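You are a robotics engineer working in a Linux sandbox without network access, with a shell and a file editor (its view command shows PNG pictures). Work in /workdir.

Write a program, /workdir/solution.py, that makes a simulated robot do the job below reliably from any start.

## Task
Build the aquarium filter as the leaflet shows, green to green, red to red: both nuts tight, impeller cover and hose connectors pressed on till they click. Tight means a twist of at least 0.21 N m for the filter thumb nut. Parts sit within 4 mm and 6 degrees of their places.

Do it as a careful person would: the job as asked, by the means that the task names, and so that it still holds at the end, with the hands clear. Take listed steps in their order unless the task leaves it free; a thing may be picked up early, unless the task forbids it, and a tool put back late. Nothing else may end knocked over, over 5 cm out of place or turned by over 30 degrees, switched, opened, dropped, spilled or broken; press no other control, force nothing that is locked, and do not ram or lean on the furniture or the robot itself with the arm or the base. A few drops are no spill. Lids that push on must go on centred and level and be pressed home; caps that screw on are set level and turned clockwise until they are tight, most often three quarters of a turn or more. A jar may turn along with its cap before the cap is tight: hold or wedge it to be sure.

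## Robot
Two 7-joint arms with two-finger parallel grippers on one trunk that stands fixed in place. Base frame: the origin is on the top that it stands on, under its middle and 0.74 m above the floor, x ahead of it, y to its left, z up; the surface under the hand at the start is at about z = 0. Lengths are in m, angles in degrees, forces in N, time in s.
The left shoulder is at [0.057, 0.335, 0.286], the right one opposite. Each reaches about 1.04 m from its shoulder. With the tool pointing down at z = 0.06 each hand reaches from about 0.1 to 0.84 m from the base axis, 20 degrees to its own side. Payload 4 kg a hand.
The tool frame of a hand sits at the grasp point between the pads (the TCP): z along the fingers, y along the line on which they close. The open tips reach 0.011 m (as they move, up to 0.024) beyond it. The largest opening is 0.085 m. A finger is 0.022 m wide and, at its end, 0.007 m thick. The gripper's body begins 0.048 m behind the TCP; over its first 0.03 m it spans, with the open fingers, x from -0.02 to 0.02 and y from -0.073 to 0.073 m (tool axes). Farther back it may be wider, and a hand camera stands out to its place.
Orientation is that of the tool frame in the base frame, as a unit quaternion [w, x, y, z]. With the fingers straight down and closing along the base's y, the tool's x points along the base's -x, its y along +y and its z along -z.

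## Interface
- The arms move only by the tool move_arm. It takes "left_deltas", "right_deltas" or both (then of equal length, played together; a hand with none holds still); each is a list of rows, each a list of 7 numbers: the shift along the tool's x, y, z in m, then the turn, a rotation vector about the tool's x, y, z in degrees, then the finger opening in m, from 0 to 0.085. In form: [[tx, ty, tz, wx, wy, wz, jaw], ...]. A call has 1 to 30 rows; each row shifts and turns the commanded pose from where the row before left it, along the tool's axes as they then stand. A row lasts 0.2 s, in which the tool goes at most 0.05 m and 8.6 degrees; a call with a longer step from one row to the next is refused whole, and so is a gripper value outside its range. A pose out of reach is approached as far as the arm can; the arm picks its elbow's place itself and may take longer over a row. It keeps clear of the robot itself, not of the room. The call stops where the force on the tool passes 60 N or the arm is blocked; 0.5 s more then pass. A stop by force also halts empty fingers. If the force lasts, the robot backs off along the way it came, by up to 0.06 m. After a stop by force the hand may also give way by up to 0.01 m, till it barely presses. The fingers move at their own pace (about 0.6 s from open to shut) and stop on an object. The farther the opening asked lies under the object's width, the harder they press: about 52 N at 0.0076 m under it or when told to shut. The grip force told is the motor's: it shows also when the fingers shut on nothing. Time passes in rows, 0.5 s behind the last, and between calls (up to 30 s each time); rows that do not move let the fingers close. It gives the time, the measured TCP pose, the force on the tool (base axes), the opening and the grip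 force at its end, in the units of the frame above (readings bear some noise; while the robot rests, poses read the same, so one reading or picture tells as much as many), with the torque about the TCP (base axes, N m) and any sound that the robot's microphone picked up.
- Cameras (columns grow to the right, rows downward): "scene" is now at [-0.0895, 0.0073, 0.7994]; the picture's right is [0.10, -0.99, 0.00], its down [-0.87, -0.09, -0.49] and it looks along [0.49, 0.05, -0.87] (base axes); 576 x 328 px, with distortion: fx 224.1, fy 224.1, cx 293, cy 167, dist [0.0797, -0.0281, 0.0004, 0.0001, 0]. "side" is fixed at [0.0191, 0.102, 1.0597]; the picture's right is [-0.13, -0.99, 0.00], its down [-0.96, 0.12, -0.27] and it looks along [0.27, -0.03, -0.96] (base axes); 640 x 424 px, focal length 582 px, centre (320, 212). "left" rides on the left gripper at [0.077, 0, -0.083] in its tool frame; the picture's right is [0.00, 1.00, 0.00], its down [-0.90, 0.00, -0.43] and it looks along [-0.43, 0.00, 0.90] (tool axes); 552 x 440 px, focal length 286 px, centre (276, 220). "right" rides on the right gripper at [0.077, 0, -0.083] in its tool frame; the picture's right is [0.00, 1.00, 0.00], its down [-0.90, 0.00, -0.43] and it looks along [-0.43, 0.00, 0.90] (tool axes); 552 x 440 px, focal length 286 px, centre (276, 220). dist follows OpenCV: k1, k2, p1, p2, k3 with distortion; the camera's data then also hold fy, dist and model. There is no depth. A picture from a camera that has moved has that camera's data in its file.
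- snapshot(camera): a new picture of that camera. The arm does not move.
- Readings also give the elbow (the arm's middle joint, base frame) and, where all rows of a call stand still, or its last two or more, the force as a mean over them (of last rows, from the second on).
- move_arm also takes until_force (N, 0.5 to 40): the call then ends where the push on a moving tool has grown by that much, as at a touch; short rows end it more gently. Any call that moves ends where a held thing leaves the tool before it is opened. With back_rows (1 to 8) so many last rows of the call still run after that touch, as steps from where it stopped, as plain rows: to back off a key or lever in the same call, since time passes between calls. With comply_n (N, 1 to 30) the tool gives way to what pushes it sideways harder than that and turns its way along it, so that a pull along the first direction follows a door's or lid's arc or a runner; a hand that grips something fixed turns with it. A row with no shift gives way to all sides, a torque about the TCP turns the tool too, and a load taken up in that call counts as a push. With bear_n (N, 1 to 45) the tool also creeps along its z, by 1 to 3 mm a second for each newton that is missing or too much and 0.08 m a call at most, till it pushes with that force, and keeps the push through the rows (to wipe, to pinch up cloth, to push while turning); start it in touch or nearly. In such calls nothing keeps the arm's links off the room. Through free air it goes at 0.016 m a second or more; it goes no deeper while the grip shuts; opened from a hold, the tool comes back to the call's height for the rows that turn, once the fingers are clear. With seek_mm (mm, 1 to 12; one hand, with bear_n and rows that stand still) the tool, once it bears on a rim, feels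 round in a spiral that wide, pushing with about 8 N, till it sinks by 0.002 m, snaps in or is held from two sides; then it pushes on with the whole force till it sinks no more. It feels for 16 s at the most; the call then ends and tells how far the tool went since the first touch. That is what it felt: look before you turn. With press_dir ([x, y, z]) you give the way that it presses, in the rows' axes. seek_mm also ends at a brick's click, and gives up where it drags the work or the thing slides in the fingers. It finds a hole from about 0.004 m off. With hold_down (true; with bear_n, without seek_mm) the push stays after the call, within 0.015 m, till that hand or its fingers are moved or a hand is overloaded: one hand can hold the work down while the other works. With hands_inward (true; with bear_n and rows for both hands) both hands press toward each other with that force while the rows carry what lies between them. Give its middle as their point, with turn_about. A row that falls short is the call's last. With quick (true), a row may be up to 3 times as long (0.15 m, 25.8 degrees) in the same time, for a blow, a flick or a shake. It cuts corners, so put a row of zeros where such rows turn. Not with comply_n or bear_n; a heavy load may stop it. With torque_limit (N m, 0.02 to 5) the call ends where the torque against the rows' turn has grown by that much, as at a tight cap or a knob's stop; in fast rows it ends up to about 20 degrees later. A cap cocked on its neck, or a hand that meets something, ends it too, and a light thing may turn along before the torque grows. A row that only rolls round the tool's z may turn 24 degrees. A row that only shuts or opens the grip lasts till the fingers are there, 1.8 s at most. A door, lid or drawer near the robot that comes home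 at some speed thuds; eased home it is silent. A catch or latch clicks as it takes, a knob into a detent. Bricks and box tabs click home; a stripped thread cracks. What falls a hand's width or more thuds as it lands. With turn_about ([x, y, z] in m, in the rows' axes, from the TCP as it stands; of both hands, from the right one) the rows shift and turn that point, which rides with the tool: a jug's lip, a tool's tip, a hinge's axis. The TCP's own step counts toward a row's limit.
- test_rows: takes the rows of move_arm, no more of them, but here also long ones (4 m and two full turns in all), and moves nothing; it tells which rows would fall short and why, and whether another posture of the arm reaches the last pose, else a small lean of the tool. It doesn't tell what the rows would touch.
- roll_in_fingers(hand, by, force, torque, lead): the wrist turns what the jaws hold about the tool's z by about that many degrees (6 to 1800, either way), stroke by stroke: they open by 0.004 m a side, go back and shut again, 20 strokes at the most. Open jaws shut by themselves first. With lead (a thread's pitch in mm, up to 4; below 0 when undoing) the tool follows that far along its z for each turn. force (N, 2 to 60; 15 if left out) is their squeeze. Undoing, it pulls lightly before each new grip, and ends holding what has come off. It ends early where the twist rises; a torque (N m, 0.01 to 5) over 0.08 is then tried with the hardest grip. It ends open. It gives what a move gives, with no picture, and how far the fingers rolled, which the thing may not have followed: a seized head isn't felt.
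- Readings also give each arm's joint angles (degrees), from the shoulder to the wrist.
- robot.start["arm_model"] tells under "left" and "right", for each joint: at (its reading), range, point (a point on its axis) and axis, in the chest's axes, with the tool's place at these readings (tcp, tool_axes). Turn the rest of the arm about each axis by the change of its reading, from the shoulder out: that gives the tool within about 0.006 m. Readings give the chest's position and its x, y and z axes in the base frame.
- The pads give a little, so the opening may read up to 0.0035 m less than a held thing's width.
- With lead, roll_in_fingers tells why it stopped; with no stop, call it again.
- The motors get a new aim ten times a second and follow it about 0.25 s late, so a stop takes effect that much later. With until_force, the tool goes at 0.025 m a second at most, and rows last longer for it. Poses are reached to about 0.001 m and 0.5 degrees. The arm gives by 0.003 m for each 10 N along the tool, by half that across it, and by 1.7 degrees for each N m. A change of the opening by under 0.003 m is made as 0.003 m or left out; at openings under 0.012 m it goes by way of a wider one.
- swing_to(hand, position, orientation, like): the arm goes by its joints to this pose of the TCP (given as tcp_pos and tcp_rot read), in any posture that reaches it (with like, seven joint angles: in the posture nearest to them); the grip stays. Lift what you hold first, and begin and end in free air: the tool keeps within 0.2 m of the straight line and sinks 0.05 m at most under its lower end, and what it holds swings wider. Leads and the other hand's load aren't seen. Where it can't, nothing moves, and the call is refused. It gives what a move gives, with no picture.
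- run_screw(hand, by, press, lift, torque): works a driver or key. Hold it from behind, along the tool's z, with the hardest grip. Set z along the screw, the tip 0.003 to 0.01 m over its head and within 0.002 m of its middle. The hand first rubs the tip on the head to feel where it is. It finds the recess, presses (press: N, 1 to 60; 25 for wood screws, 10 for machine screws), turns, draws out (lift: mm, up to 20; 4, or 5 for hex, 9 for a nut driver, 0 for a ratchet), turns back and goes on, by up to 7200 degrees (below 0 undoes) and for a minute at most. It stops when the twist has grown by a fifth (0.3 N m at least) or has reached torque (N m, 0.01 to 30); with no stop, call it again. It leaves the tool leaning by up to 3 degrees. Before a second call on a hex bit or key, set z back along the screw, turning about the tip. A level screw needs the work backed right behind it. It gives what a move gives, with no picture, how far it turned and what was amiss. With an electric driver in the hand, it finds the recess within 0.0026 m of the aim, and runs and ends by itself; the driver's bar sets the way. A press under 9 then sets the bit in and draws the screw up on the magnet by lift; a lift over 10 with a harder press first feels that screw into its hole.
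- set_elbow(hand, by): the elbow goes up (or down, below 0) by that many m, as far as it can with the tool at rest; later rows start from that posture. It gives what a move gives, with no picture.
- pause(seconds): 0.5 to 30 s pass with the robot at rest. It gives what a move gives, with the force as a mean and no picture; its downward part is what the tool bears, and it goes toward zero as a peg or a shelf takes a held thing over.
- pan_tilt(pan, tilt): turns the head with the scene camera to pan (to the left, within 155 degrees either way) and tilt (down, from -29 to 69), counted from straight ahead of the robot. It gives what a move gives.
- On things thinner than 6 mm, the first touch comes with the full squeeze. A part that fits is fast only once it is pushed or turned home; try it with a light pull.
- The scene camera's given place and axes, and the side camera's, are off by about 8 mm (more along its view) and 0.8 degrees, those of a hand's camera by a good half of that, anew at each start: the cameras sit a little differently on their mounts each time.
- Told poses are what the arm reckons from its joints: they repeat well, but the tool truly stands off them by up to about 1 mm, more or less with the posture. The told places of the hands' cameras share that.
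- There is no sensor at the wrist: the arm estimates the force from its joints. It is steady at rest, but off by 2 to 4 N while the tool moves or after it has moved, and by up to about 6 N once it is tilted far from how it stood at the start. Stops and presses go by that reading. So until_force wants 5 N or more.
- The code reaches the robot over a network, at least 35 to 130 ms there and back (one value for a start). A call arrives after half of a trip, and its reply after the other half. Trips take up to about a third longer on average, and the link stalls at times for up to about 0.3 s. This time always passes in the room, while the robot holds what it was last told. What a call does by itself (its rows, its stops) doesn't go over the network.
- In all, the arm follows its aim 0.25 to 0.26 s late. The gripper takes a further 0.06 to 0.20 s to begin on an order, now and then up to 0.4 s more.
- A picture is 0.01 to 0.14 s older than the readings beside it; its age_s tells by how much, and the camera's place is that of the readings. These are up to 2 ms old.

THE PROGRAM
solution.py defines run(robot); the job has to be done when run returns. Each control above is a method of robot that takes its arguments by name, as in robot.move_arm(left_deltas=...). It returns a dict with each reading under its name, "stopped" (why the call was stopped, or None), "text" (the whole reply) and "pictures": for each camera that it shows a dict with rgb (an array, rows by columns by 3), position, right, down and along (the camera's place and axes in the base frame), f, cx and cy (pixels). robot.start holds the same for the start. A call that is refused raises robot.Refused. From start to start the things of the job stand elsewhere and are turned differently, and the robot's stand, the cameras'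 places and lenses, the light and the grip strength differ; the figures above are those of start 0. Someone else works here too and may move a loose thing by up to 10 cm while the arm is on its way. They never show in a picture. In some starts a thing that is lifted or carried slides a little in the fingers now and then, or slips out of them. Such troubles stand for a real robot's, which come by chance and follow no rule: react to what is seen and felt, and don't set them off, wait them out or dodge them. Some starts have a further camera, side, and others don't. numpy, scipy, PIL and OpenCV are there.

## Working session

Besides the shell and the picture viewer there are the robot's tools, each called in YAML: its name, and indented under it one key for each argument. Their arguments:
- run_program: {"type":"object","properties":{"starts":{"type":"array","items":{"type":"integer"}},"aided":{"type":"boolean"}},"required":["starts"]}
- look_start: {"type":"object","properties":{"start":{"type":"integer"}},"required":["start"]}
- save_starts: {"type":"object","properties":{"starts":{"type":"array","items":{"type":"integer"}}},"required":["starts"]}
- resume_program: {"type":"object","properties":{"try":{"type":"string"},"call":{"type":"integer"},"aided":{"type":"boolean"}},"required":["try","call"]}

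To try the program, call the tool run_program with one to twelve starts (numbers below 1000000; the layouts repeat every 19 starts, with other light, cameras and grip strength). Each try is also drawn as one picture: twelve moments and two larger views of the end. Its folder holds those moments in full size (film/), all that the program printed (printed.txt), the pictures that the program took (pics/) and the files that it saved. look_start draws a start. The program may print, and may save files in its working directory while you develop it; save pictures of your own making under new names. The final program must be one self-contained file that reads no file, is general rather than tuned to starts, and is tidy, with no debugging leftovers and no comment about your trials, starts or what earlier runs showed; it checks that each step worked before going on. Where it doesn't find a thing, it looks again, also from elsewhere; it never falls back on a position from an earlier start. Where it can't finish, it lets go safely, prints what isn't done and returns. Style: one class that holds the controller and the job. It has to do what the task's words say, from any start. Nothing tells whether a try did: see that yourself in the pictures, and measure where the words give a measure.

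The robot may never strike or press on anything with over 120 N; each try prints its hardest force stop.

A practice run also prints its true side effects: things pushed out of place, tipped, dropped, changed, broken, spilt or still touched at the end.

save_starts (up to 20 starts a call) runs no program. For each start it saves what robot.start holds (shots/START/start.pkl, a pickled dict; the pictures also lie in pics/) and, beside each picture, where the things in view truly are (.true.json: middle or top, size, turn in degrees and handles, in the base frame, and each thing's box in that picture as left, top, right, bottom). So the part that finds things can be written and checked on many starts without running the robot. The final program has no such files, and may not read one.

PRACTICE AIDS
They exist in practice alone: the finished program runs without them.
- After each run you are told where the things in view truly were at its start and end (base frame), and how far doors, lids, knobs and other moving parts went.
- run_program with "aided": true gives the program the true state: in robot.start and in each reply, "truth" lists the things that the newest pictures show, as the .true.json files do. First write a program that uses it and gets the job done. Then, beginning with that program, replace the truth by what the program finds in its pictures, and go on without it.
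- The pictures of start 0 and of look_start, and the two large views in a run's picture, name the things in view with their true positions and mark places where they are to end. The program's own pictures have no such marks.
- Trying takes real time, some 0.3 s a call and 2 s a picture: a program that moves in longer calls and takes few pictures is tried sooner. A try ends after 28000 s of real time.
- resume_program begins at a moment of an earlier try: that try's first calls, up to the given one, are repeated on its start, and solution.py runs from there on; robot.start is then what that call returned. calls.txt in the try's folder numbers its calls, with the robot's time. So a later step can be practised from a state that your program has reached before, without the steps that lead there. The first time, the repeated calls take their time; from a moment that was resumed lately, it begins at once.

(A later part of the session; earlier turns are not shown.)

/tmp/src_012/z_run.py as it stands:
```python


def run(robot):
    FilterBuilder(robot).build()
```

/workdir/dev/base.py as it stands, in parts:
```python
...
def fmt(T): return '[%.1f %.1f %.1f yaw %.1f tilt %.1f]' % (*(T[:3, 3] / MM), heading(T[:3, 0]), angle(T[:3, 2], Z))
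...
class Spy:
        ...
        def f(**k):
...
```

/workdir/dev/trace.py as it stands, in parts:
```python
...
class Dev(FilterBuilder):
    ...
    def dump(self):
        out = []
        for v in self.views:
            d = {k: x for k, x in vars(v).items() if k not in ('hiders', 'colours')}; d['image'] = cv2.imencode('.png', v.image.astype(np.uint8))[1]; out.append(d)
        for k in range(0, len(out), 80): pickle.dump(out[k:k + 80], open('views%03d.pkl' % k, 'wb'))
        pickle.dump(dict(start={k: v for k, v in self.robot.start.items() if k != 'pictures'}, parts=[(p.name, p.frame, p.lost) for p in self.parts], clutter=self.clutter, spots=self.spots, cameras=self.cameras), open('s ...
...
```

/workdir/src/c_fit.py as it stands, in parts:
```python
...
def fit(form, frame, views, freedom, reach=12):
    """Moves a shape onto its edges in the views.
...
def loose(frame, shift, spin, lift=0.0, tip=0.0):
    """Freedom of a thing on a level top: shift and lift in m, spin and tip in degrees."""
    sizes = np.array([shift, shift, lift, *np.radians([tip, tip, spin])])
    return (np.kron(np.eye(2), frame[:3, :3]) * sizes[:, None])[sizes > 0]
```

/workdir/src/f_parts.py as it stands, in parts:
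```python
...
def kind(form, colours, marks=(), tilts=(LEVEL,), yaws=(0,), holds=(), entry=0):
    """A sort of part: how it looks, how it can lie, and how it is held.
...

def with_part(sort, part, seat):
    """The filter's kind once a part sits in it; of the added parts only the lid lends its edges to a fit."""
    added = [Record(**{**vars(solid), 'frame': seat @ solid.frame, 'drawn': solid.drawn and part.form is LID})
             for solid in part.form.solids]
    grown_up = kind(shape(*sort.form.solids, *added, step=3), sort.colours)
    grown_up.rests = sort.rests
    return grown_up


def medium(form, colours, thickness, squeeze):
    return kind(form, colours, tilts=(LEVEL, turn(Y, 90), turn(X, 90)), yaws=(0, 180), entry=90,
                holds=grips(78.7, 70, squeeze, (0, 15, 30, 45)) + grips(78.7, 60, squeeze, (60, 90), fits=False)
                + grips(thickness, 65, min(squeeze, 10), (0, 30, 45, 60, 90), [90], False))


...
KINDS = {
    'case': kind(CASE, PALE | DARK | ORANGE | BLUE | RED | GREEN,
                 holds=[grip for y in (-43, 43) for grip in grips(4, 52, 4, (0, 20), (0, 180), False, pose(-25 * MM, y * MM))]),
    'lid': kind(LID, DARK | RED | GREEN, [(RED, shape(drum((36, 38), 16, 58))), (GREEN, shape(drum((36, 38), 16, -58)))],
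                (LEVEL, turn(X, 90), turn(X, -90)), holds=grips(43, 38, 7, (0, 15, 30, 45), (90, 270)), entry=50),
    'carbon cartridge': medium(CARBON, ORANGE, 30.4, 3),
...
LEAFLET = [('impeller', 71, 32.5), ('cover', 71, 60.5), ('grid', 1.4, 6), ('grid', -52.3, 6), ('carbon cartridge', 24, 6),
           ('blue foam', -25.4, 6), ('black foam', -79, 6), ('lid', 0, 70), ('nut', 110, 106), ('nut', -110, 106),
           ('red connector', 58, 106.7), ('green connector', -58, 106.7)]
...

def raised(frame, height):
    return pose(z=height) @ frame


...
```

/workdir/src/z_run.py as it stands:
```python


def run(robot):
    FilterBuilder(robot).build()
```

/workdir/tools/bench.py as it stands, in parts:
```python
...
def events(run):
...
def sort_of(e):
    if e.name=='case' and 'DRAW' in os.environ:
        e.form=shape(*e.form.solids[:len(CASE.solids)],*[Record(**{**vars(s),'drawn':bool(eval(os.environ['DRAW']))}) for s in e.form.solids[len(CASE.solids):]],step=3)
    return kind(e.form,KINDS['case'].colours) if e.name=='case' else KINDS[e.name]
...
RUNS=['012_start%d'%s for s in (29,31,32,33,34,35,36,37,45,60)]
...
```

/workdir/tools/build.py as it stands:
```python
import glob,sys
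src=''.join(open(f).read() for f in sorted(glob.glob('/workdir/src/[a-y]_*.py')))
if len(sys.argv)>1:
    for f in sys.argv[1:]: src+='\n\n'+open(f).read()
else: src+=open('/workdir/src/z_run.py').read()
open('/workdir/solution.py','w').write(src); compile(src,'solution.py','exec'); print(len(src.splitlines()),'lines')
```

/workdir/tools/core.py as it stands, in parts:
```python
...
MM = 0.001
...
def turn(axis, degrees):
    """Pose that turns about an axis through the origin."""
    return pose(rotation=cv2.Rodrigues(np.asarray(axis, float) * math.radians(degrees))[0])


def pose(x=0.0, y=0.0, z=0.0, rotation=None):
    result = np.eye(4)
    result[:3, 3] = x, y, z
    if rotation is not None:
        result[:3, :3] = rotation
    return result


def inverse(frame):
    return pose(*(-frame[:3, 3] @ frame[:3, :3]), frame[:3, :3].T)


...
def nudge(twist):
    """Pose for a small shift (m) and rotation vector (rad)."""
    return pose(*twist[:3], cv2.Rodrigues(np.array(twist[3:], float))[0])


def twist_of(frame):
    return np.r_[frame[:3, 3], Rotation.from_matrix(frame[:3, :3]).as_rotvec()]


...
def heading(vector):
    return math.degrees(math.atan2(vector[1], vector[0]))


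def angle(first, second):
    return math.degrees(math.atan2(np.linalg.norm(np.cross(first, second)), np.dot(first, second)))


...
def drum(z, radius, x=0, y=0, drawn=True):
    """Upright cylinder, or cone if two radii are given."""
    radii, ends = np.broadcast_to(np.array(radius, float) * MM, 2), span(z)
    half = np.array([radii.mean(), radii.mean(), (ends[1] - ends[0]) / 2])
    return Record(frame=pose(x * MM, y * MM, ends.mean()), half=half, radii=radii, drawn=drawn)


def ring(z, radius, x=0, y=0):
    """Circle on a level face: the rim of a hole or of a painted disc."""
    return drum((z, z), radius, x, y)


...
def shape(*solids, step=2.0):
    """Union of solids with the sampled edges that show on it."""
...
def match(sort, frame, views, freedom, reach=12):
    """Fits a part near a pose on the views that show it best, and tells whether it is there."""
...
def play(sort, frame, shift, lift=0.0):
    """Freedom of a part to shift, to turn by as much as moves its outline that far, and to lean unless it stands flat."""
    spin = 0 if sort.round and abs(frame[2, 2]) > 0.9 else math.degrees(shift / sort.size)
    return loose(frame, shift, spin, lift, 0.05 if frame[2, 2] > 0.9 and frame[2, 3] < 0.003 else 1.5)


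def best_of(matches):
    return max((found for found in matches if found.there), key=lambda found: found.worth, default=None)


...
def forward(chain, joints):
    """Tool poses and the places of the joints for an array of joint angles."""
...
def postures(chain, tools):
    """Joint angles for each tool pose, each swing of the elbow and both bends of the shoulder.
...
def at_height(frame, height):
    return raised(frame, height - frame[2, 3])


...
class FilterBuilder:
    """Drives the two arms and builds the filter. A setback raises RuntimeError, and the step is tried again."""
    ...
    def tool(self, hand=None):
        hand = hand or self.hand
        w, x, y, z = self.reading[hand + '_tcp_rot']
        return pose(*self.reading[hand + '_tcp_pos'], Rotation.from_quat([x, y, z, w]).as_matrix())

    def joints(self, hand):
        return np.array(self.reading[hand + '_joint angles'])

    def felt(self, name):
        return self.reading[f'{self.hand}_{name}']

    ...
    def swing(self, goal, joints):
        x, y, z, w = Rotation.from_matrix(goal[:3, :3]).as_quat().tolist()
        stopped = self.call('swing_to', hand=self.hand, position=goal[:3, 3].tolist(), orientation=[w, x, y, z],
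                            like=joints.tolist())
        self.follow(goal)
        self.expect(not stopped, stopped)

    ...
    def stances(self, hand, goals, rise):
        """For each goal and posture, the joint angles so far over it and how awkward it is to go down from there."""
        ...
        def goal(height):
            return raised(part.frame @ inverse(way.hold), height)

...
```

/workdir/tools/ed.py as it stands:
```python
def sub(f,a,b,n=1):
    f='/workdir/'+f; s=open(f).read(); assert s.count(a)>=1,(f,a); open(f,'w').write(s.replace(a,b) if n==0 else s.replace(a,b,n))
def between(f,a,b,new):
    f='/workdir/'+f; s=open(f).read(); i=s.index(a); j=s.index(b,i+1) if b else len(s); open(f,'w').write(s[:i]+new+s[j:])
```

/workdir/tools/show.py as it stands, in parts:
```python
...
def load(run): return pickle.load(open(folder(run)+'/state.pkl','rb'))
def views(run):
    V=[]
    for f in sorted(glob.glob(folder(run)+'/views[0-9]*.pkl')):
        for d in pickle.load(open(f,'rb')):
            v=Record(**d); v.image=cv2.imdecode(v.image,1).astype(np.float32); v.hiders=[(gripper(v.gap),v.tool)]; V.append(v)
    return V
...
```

```bash
cd /workdir && PYTHONPATH=tools python3 - <<'E'
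from ed import *
sub('src/f_parts.py','def raised(frame, height):','''def in_seat(sort, seat, views):
    """Fits a part at all heights at which it can stick over its seat; the seat itself is preferred."""
    fits = []
    for height in np.arange(0, sort.entry + 0.008, 0.005):
        start = raised(seat, height)
        fits.append(match(sort, start, views, play(sort, start, 0.0004 if sort.round else 0.001, 0.0012), 8))
        fits[-1].worth -= 0.1 * (fits[-1].frame[2, 3] > seat[2, 3] + 0.003)
    return best_of(fits)


def raised(frame, height):''')
between('src/f_parts.py','def with_part(','def medium(','''def with_part(sort, part, seat):
    """The filter's kind once a part sits in it."""
    added = [Record(**{**vars(solid), 'frame': seat @ solid.frame}) for solid in part.form.solids]
    return kind(shape(*sort.form.solids, *added, step=3), sort.colours)


''')
E
cd tools; cat > b2.py <<'E'
from bench import *
R=collections.defaultdict(list)
for run in RUNS[int(sys.argv[1])::2]:
    E=list(events(run))
    for e in E:
        if e.held or e.name=='case': continue
        c=[o for o in E if o.v is e.v and o.name=='case']
        if not c: continue
        c=c[0]; s=sort_of(c); v=Record(**{**vars(e.v),'hiders':e.v.hiders+[(e.form,e.true)]})
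        cf=match(s,c.true,[v],play(s,c.true,0.001,0.0006)).frame
        rel=inverse(c.true)@e.true
        n,x,z=min([l for l in LEAFLET if l[0]==e.name],key=lambda l:abs(l[1]*MM-rel[0,3]))
        if abs(rel[2,3]-z*MM)>0.003: print('truly high',run,e.v.n,e.name,rel[:3,3]); continue
        yaw=heading(rel[:3,0]); yaw=heading((inverse(c.old)@e.old)[:3,0]) if KINDS[n].round else 180*round(yaw/180)
        v=Record(**{**vars(e.v),'hiders':e.v.hiders+[(c.form,cf)]}); out=[]
        for drop in (0,6,12):
            seat=cf@pose(x*MM,0,(z-drop)*MM)@turn(Z,yaw); f=in_seat(KINDS[n],seat,[v])
            out+=[(inverse(seat)@f.frame)[2,3]/MM if f else 99]
            if drop==0: sc=(f.score,angle(f.frame[:3,2],Z),*((inverse(cf)@f.frame)[:2,3]-rel[:2,3])/MM) if f else (0,)*4
        R[n].append(out+list(sc)+list((rel[:3,3]/MM-[x,0,z])))
np.set_printoptions(suppress=True,precision=1,linewidth=200)
pickle.dump(dict(R),open('/tmp/b2_%s.pkl'%sys.argv[1],'wb'))
E
cat > b2s.py <<'E'
import pickle,numpy as np
np.set_printoptions(suppress=True,precision=1,linewidth=200)
A=[pickle.load(open('/tmp/b2_%d.pkl'%k,'rb')) for k in (0,1)]
for n in A[0]:
    r=np.array(A[0][n]+A[1].get(n,[])); print(n,len(r),'h0',r[:,0],'\n   h6',r[:,1],'\n   h12',r[:,2],'\n   score min %.2f tilt max %.1f'%(r[:,3].min(),r[:,4].max()),'lat err',np.abs(r[:,5:7]).max(0),'true off mean',r[:,7:].mean(0),'sd',r[:,7:].std(0))
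E
export OMP_NUM_THREADS=1 DRAW=1; python3 b2.py 0 & python3 b2.py 1; wait; python3 b2s.py
```

```text
impeller 10 h0 [-0.2 -0.1  0.3  0.1 -0.2  0.5 -0.1  0.1 -0.1  0.4] 
   h6 [0.9 1.2 1.5 1.4 1.1 1.4 1.1 1.2 1.2 1.6] 
   h12 [10.2 10.4 14.5 10.6 10.3 15.1 10.4 10.5 10.3 14.8] 
   score min 0.74 tilt max 0.8 lat err [0.9 1.2] true off mean [-0.4  0.3 -0. ] sd [0.5 0.6 0. ]
cover 9 h0 [ 0.1  1.2  1.5  0.4  1.9  0.2  0.4 -0.1  1.7] 
   h6 [6.8 7.1 7.4 6.3 7.8 6.1 6.2 5.8 7.5] 
   h12 [12.6 13.  13.2 12.  13.6 11.8 12.  11.6 13.4] 
   score min 0.61 tilt max 0.8 lat err [1.1 0.9] true off mean [-0.7 -0.1 -0. ] sd [0.3 0.4 0. ]
grid 21 h0 [ 0.4  0.3  0.4  0.5  0.6  0.  -0.1  0.5  0.7 -0.2  0.1  0.1  0.7  4.8  0.9  1.   1.6  0.   1.5  0.3 -0.2] 
   h6 [7.  6.2 2.9 2.5 6.4 5.8 1.7 6.2 6.4 2.4 2.  5.8 7.2 6.1 6.8 6.9 7.4 2.3 7.3 6.  5.3] 
   h12 [12.2 12.  11.9 12.  13.2 11.6  0.9 11.8 12.   0.4 11.5 11.6 13.1 11.9 12.7 12.8 13.2 11.6 13.1 13.3 11.1] 
   score min 0.76 tilt max 3.0 lat err [1.5 1. ] true off mean [-0.5  0.1 -0. ] sd [0.6 0.8 0. ]
carbon cartridge 8 h0 [-0.7 -1.2 -1.  -0.6 -0.3 -1.3 -1.5 -0.9] 
   h6 [5.3 4.8 4.9 5.7 5.5 4.6 4.3 5. ] 
   h12 [11.2 10.7 10.8 11.6 12.  10.6 10.7 10.9] 
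   score min 0.82 tilt max 1.9 lat err [2.5 1. ] true off mean [-0.1  0.6 -0. ] sd [1.  0.7 0. ]
blue foam 8 h0 [ 1.  -0.   0.4  0.7  0.6  0.2  0.5  0.2] 
   h6 [7.1 6.4 6.3 7.1 6.6 6.  6.4 6.5] 
   h12 [12.4 11.8 12.3 13.  12.9 12.  12.4 12.4] 
   score min 0.79 tilt max 1.2 lat err [1.3 1. ] true off mean [-0.   0.5  0.2] sd [0.5 0.7 0. ]
black foam 7 h0 [-0.3 -0.1  0.4 -0.8 -0.7  0.5 -0. ] 
   h6 [6.1 5.8 6.3 5.  5.6 6.4 5.8] 
   h12 [11.9 12.2 12.2 11.  11.5 12.8 11.7] 
   score min 0.57 tilt max 1.1 lat err [1.2 1.6] true off mean [0.  0.4 0.2] sd [0.5 0.9 0. ]
lid 6 h0 [0.7 0.8 0.8 0.7 1.  0.7] 
   h6 [6.7 6.7 6.8 6.7 7.  6.7] 
   h12 [12.7 12.8 12.8 12.8 12.9 12.7] 
   score min 0.74 tilt max 0.5 lat err [0.5 1.3] true off mean [-0.1  0.3  0.2] sd [0.4 0.7 0. ]
nut 8 h0 [2.7 2.  2.3 0.2 2.9 2.2 0.5 2.9] 
   h6 [ 8.4  7.7  8.   7.4 10.2  7.9  7.6 11.5] 
   h12 [15.7 13.4 13.8 13.1 15.8 13.6 13.3 17.2] 
   score min 0.60 tilt max 1.5 lat err [1.1 1.5] true off mean [-0.1  0.  -0.1] sd [0.2 0.7 0.5]
```

```bash
cd /workdir/tools; cat > b3.py <<'E'
from bench import *
EV=[]
for run in RUNS:
    E=list(events(run))
    for e in E:
        if e.name=='nut': EV.append(e)
print(len(EV))
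def score(form):
    out=collections.defaultdict(list)
    for e in EV[::2]:
        v=Record(**{**vars(e.v),'hiders':e.v.hiders+e.others})
        f=fit(form,e.true,[v],loose(e.true,0.001,0,0.003,0.3),6)
        out['held' if e.held else 'seat' if e.true[2,3]>0.1 else 'table'].append((f.score,(f.frame[2,3]-e.true[2,3])/MM))
    return ' '.join('%s %.3f z%.1f±%.1f'%(k,*np.mean(r,0),np.std(r,0)[1]) for k,r in sorted(out.items()))
for z0,r,h in [(4,13.75,3.5),(4,14,3.5),(3,13.75,3.5),(5,13.75,3.5),(6,13.75,3.5),(4,13.75,3),(4,13.75,4),(5,14,3.2)]:
    print(z0,r,h,score(shape(drum((0,z0),8,drawn=False),drum((z0,17),r),ring(17,h),step=1.5)))
E
OMP_NUM_THREADS=1 python3 b3.py
```

```text
84
4 13.75 3.5 held 0.582 z0.0±0.5 seat 0.758 z1.4±0.5 table 0.736 z-0.2±0.3
4 14 3.5 held 0.569 z-1.1±0.5 seat 0.770 z-0.5±0.5 table 0.741 z-2.1±0.4
3 13.75 3.5 held 0.573 z-0.8±0.5 seat 0.751 z0.9±0.5 table 0.724 z-0.6±0.4
5 13.75 3.5 held 0.564 z0.8±0.4 seat 0.747 z1.9±0.6 table 0.736 z0.2±0.4
6 13.75 3.5 held 0.522 z1.3±0.5 seat 0.723 z2.3±0.5 table 0.718 z0.7±0.5
4 13.75 3 held 0.550 z-0.1±0.5 seat 0.745 z1.6±0.5 table 0.726 z-0.1±0.4
4 13.75 4 held 0.586 z-0.2±0.5 seat 0.709 z1.3±0.5 table 0.697 z-0.3±0.4
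5 14 3.2 held 0.564 z-0.4±0.5 seat 0.753 z0.1±0.6 table 0.739 z-1.5±0.5
```

```bash
cd /workdir/tools; OMP_NUM_THREADS=1 python3 - <<'E'
from bench import *
for run,ns in (('012_start32',(127,162)),('012_start33',(334,))):
    for v in views(run):
        if v.n in ns: print(run,v.n,np.round(twist_of(v.tool),4).tolist(), v.load and np.round(twist_of(v.load[1]),4).tolist())
E
grep -n "set down" ../runs/012_start33/log.txt | head -2; sed -n 333,337p ../runs/012_start33/calls.txt; sed -n '/#130 /,/#162 /p' ../runs/012_start32/log.txt | tail -5 | cut -c1-200; cat ../dev/exp2.py
```

```text
012_start32 127 [0.2797, -0.5, 0.0762, -3.0328, 0.816, -0.0011] [0.0, 0.0, 0.046, 0.0, 3.1416, 0.0]
012_start32 162 [0.286, -0.3202, 0.157, -2.7184, -1.5653, 0.0004] [0.0004, 0.0, 0.0458, -0.0, -3.1411, 0.0009]
012_start33 334 [0.4726, 0.0935, 0.1197, 0.0305, 2.3576, -0.0157] [0.0555, 0.0, 0.0703, 1.76, -1.76, -0.729]
128:set down [100.0 -170.0 0.0 yaw -120.0 tilt 0.0]
457:set down [430.0 40.0 -0.3 yaw 0.0 tilt 0.0]
333 597.8 s pause
334 597.9 s snapshot
335 600.0 s move_arm
336 601.3 s move_arm
337 602.8 s move_arm
   #158 swing_to right {'position': [0.286, -0.32, 0.2]} REFUSED it found no way there; nothing moved
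   #159 t276 swing_to r {'position': [0.286, -0.32, 0.2]} -> [286.1, -321.0, 199.7] F [0.5, 0.4, -1.4] M [-0.11, 0.11, -0.05] gap 15.5 27N   
   #160 t277 move_arm r {'rows': 2, 'sum': [-0.1, -0.0, 43.0, 0.0, 0.0, 0.0], 'jaw': 10.0} -> [286.0, -320.3, 156.7] F [-0.5, 0.0, -0.5] M [-0.06, -0.08, -0.01] gap 15.5 27N   
   #161 t278 pause r {'seconds': 0.5} -> [285.7, -320.5, 157.3] F [-1.3, 0.4, -0.7] M [-0.06, -0.16, 0.0] gap 15.5 27N   
   #162 snap right
def run(robot):
    d = FilterBuilder(Spy(robot)); h = 'right'; out = []
    d.jaw[h] = 0.0
    G = pose(0.40, -0.31, 0.06) @ DOWN
    d.travel(h, G); d.glide(h, G)
    def rec(tag, move, pace=0.035, **o):
        d.step(h, move, pace, **o); a = d.tool(h); v = d.look(h); b = d.tool(h)
        out.append((tag, move, a, b, v.told @ inverse(MOUNT)))
    rec('zero', np.eye(4)); rec('zero', np.eye(4))
    for k in range(6): rec('tiny', pose(0.00002))
    for k in range(8): rec('x1', pose(0.001 * (-1) ** k))
    for k in range(8): rec('y.3', pose(0, 0.0003))
    for k in range(8): rec('z10', pose(z=0.01 * (-1) ** k), 0.001)
    for k in range(6): rec('z10f', pose(z=0.01 * (-1) ** k), 0.002, until_force=8)
    for k in range(6): rec('z60', pose(z=-0.06 * (-1) ** k))
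    pickle.dump(out, open('out.pkl', 'wb'))
    still = {h + '_deltas': [[0] * 6 + [0]] * 5}
    d.hoist(h, -0.03); d.hoist(h, -0.012, 0.001, until_force=6)
    d.call('move_arm', **still, bear_n=30); d.call('pause', seconds=1); d.hoist(h, 0.02, 0.002); d.hoist(h, 0.01, 0.002)
    d.hoist(h, -0.035, 0.0015, until_force=6)
    for f in (12, 20, 30, 45): d.call('move_arm', **still, bear_n=f)
    d.call('pause', seconds=1); d.hoist(h, 0.002, 0.002); d.hoist(h, 0.01, 0.002); d.hoist(h, 0.01, 0.002); d.hoist(h, 0.01, 0.002)
    d.hoist(h, -0.04, 0.0015, until_force=30); d.call('pause', seconds=1); d.hoist(h, 0.02, 0.002); d.hoist(h, 0.05)
```

```bash
cd /workdir; python3 - <<'E'
import pickle
d=pickle.load(open('runs/012_start32/state.pkl','rb'))
open('dev/model.py','w').write('ARM_MODEL = %r\n'%d['start']['arm_model'])
E
cat > dev/exp3.py <<'E'
def run(robot):
    robot.start.setdefault('arm_model', ARM_MODEL)
    d = FilterBuilder(Spy(robot)); d.hand = 'right'; chain = d.chains['right']; here = d.tool(); q0 = d.joints('right')
    d.jaw['right'] = d.felt('finger_gap') - 0.004
    if here[1, 3] < -0.3: goal = at_height(nudge([0.286, -0.3202, 0.157, -2.7184, -1.5653, 0.0004]), 0.24)
    else: goal = at_height(pose(0.43, 0.04) @ inverse(nudge([0.0555, 0.0, 0.0703, 1.76, -1.76, -0.729])), 0.28)
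    print('q0', q0, fmt(goal))
    (J,), (room,) = postures(chain, [goal]); cost = d.stances('right', [goal], 0)[1][0]
    for k in [k for k in np.argsort(cost) if room[k] > 0][:14]:
        path = forward(chain, np.linspace(q0, J[k], 24))[0][:, :3, 3]; line = np.linspace(path[0], path[-1], 30)
        try: d.swing(goal, J[k]); res = 'ok %s' % d.joints('right').round(); d.swing(here, q0)
        except robot.Refused as e: res = 'REFUSED'
        print(k, J[k].round(), 'cost %.1f dev %.2f sink %.3f' % (cost[k], cdist(path, line).min(1).max(), line[:, 2].min() - path[:, 2].min()), res)
    x, y, z, w = Rotation.from_matrix(goal[:3, :3]).as_quat().tolist()
    try: print('free', robot.swing_to(hand='right', position=goal[:3, 3].tolist(), orientation=[w, x, y, z])['right_joint angles'])
    except robot.Refused as e: print('free', e)
E
python3 tools/build.py dev/model.py dev/base.py dev/exp3.py
```

```text
1534 lines
```

resume_program:
  try: "012_start32"
  call: 128
  aided: true

```text
start 32: the program crashed; ended at 330 s after 20 calls; force stops 0; side effects: none; picture: runs/013_start32/film.png
truly, at the start (base frame, m): filter case middle [0.285, -0.25, 0.06], turned -90.0 degrees; filter impeller middle [0.467, -0.103, 0.022], turned -131.0 degrees; filter grid middle [0.287, 0.025, 0.05], turned -95.0 degrees; filter grid middle [0.283, -0.02, 0.05], turned -95.0 degrees; black filter foam middle [0.406, -0.006, 0.045], turned -121.0 degrees; blue filter foam middle [0.139, 0.068, 0.045], turned 48.0 degrees; carbon cartridge middle [0.383, -0.13, 0.045], turned -154.0 degrees; filter lid middle [0.429, -0.356, 0.028], turned -81.0 degrees; impeller cover middle [0.16, -0.414, 0.017], turned -103.0 degrees; filter thumb nut middle [0.345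, -0.661, 0.009], turned 82.0 degrees; green hose connector middle [0.177, -0.321, 0.011], turned -31.0 degrees; red hose connector middle [0.15, -0.252, 0.011], turned 120.0 degrees; aquarium filter leaflet middle [0.625, -0.241, 0.133], turned -95.0 degrees; drip stand middle [0.282, -0.024, 0.013], turned -95.0 degrees; fountain crown middle [0.385, 0.168, 0.01], turned -90.0 degrees
truly, at the end (base frame, m): filter case middle [0.285, -0.25, 0.06], turned -90.0 degrees; filter impeller middle [0.286, -0.32, 0.054], turned 150.0 degrees; filter grid middle [0.287, 0.025, 0.05], turned -95.0 degrees; filter grid middle [0.283, -0.02, 0.05], turned -95.0 degrees; black filter foam middle [0.406, -0.006, 0.045], turned -121.0 degrees; blue filter foam middle [0.139, 0.068, 0.045], turned 48.0 degrees; carbon cartridge middle [0.383, -0.13, 0.045], turned -154.0 degrees; filter lid middle [0.429, -0.356, 0.028], turned -81.0 degrees; impeller cover middle [0.341, -0.402, 0.027], turned -153.0 degrees; filter thumb nut middle [0.16, -0.577, 0.009], turned 98.0 degrees; filter thumb nut middle [0.345, -0.661, 0.009], turned 82.0 degrees; green hose connector middle [0.177, -0.321, 0.011], turned -31.0 degrees; red hose connector middle [0.15, -0.252, 0.011], turned 120.0 degrees; fountain motor base middle [0.32, 0.52, 0.051], turned -90.0 degrees; aquarium filter leaflet middle [0.625, -0.241, 0.133], turned -95.0 degrees
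q0 [-35.8   0.7   1.9 119.2   0.   60.1   7.6] [286.0 -320.2 240.0 yaw 59.9 tilt 179.7]
19 [  2.  -6.   0. 126.  -0.  61.  58.] cost 0.7 dev 0.02 sink 0.000 ok [  2.  -6.   0. 126.  -0.  61.  58.]
18 [-56.  -9. -49. 125.  -8.  61.  71.] cost 1.1 dev 0.02 sink 0.000 ok [-51.  -8. -45. 125.  -7.  61.  69.]
20 [ 48. -10.  40. 127.   7.  61.  48.] cost 1.2 dev 0.02 sink 0.000 ok [ 47. -10.  39. 127.   7.  61.  48.]
17 [-76. -15. -62. 124. -15.  64.  82.] cost 1.3 dev 0.02 sink 0.000 ok [-77. -15. -62. 125. -15.  64.  83.]
7 [-122.    8. -127.  125.    7.   61.   51.] cost 1.4 dev 0.02 sink 0.018 REFUSED
8 [-100.   15. -113.  124.   15.   62.   39.] cost 1.4 dev 0.03 sink 0.027 REFUSED
21 [ 70. -16.  55. 127.  14.  63.  38.] cost 1.5 dev 0.02 sink 0.000 ok [ 67. -14.  53. 127.  12.  62.  40.]
9 [ -89.   21. -110.  124.   22.   65.   28.] cost 1.5 dev 0.04 sink 0.036 REFUSED
16 [-86. -21. -64. 124. -21.  67.  92.] cost 1.6 dev 0.03 sink 0.000 ok [-82. -18. -63. 124. -18.  65.  87.]
10 [ -82.   28. -111.  124.   28.   69.   18.] cost 1.6 dev 0.05 sink 0.044 REFUSED
22 [ 82. -22.  61. 127.  21.  65.  27.] cost 1.6 dev 0.03 sink 0.000 ok [ 80. -20.  60. 127.  19.  65.  30.]
5 [133.  11. 143. 127.  -7.  62.  74.] cost 1.7 dev 0.03 sink 0.023 REFUSED
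Traceback (most recent call last):
  File "solution.py", line 1529, in run
    try: d.swing(goal, J[k]); res = 'ok %s' % d.joints('right').round(); d.swing(here, q0)
         ~~~~~~~^^^^^^^^^^^^
  File "solution.py", line 906, in swing
    self.expect(not stopped, stopped)
    ~~~~~~~~~~~^^^^^^^^^^^^^^^^^^^^^^
  File "solution.py", line 827, in expect
    raise RuntimeError(trouble)
RuntimeError: stopped (right hand): the held thing left the tool; the commanded pose is now the measured one
```

resume_program:
  try: "012_start33"
  call: 335
  aided: true

```text
start 33: the program ran to its end; ended at 601 s after 15 calls; force stops 0; side effects: af coarse is still touched; picture: runs/014_start33/film.png
truly, at the start (base frame, m): filter case middle [0.277, -0.032, 0.06], turned -90.0 degrees; filter impeller middle [0.143, -0.049, 0.022], turned 108.0 degrees; filter grid middle [0.342, 0.255, 0.05], turned -67.0 degrees; filter grid middle [0.36, 0.214, 0.05], turned -67.0 degrees; black filter foam middle [0.483, 0.093, 0.045], turned 89.0 degrees; blue filter foam middle [0.147, 0.155, 0.045], turned 8.0 degrees; carbon cartridge middle [0.397, 0.019, 0.045], turned -15.0 degrees; filter lid middle [0.407, -0.185, 0.028], turned -97.0 degrees; impeller cover middle [0.16, -0.277, 0.017], turned 173.0 degrees; filter thumb nut middle [0.29, -0.244, 0.009], turned -95.0 degrees; filter thumb nut middle [0.423, -0.351, 0.009], turned 76.0 degrees; green hose connector middle [0.263, -0.315, 0.011], turned -7.0 degrees; red hose connector middle [0.193, 0.027, 0.011], turned 76.0 degrees; drip stand middle [0.362, 0.21, 0.013], turned -67.0 degrees; fountain crown middle [0.385, 0.368, 0.01], turned -90.0 degrees; aquarium filter leaflet middle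 [0.631, -0.04, 0.133], turned -90.0 degrees
truly, at the end (base frame, m): filter case middle [0.277, -0.032, 0.06], turned -90.0 degrees; filter impeller middle [0.277, -0.102, 0.054], turned 30.0 degrees; filter grid middle [0.278, 0.021, 0.051], turned -90.0 degrees; filter grid middle [0.277, -0.033, 0.051], turned -90.0 degrees; black filter foam middle [0.483, 0.093, 0.234], turned 89.0 degrees; blue filter foam middle [0.278, -0.007, 0.051], turned 90.0 degrees; carbon cartridge middle [0.278, -0.055, 0.051], turned 90.0 degrees; filter lid middle [0.407, -0.185, 0.028], turned -97.0 degrees; impeller cover middle [0.277, -0.102, 0.077], turned 174.0 degrees; filter thumb nut middle [0.29, -0.244, 0.009], turned -95.0 degrees; filter thumb nut middle [0.423, -0.351, 0.009], turned 76.0 degrees; green hose connector middle [0.263, -0.315, 0.011], turned -7.0 degrees; red hose connector middle [0.193, 0.027, 0.011], turned 76.0 degrees; aquarium filter leaflet middle [0.631, -0.04, 0.133], turned -90.0 degrees; drip stand middle [0.362, 0.21, 0.013], turned -67.0 degrees; fountain motor base middle [0.32, 0.72, 0.051], turned -90.0 degrees
q0 [61.8 28.5 -5.6 91.3 56.3 55.9 80.5] [430.0 29.5 280.0 yaw -90.0 tilt 135.0]
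6 [ 21.  20.  -0. 106. -57.  52. -75.] cost 0.2 dev 0.11 sink 0.089 REFUSED
7 [  2.  22. -25. 106. -48.  45. -82.] cost 0.4 dev 0.10 sink 0.088 REFUSED
5 [ 40.  20.  26. 107. -64.  60. -69.] cost 0.5 dev 0.13 sink 0.093 REFUSED
8 [-11.  26. -44. 105. -36.  39. -91.] cost 0.7 dev 0.10 sink 0.092 REFUSED
4 [ 55.  24.  48. 107. -70.  68. -65.] cost 0.8 dev 0.15 sink 0.100 REFUSED
9 [ -19.   31.  -59.  105.  -21.   35. -104.] cost 1.0 dev 0.10 sink 0.100 REFUSED
3 [ 65.  29.  63. 108. -75.  77. -63.] cost 1.0 dev 0.17 sink 0.108 REFUSED
17 [-130.  -25. -135.  105.  -69.   70.  -64.] cost 1.2 dev 0.15 sink 0.001 REFUSED
2 [ 70.  35.  75. 108. -79.  86. -61.] cost 1.2 dev 0.20 sink 0.115 REFUSED
10 [ -24.   38.  -70.  105.   -3.   33. -120.] cost 1.2 dev 0.11 sink 0.110 REFUSED
16 [-121.  -30. -119.  105.  -74.   79.  -62.] cost 1.3 dev 0.16 sink 0.000 REFUSED
15 [-115.  -36. -108.  105.  -79.   87.  -60.] cost 1.4 dev 0.18 sink 0.000 REFUSED
11 [ -26.   44.  -79.  105.   15.   33. -137.] cost 1.4 dev 0.12 sink 0.123 REFUSED
18 [-144.  -21. -155.  106.  -63.   62.  -68.] cost 1.6 dev 0.14 sink 0.003 REFUSED
free it found no way there; nothing moved
```

```bash
cd /workdir && wc -l src/* && ls dev tools
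```

```text
  201 src/a_geometry.py
   71 src/b_models.py
  137 src/c_fit.py
  180 src/d_find.py
   67 src/e_arm.py
  143 src/f_parts.py
  200 src/g_builder.py
  130 src/h_seeing.py
  338 src/i_job.py
    4 src/z_run.py
 1471 total
dev:
base.py
collect.py
collect2.py
exp1.py
exp2.py
exp3.py
model.py
trace.py

tools:
b1.py
b2.py
b2s.py
b3.py
ba.py
bench.py
build.py
cal1.pkl
cal1.py
cal2.py
cmap.py
col1.py
core.py
data.py
data2.py
dbg1.py
dbg2.py
dbg3.py
det1.py
ed.py
explore_base.py
fing.py
geo0.py
geo1.py
geo2.py
lg.sh
lib.py
montage.py
plan1.py
rect.py
show.py
t0.py
t_ik.py
truth.py
```

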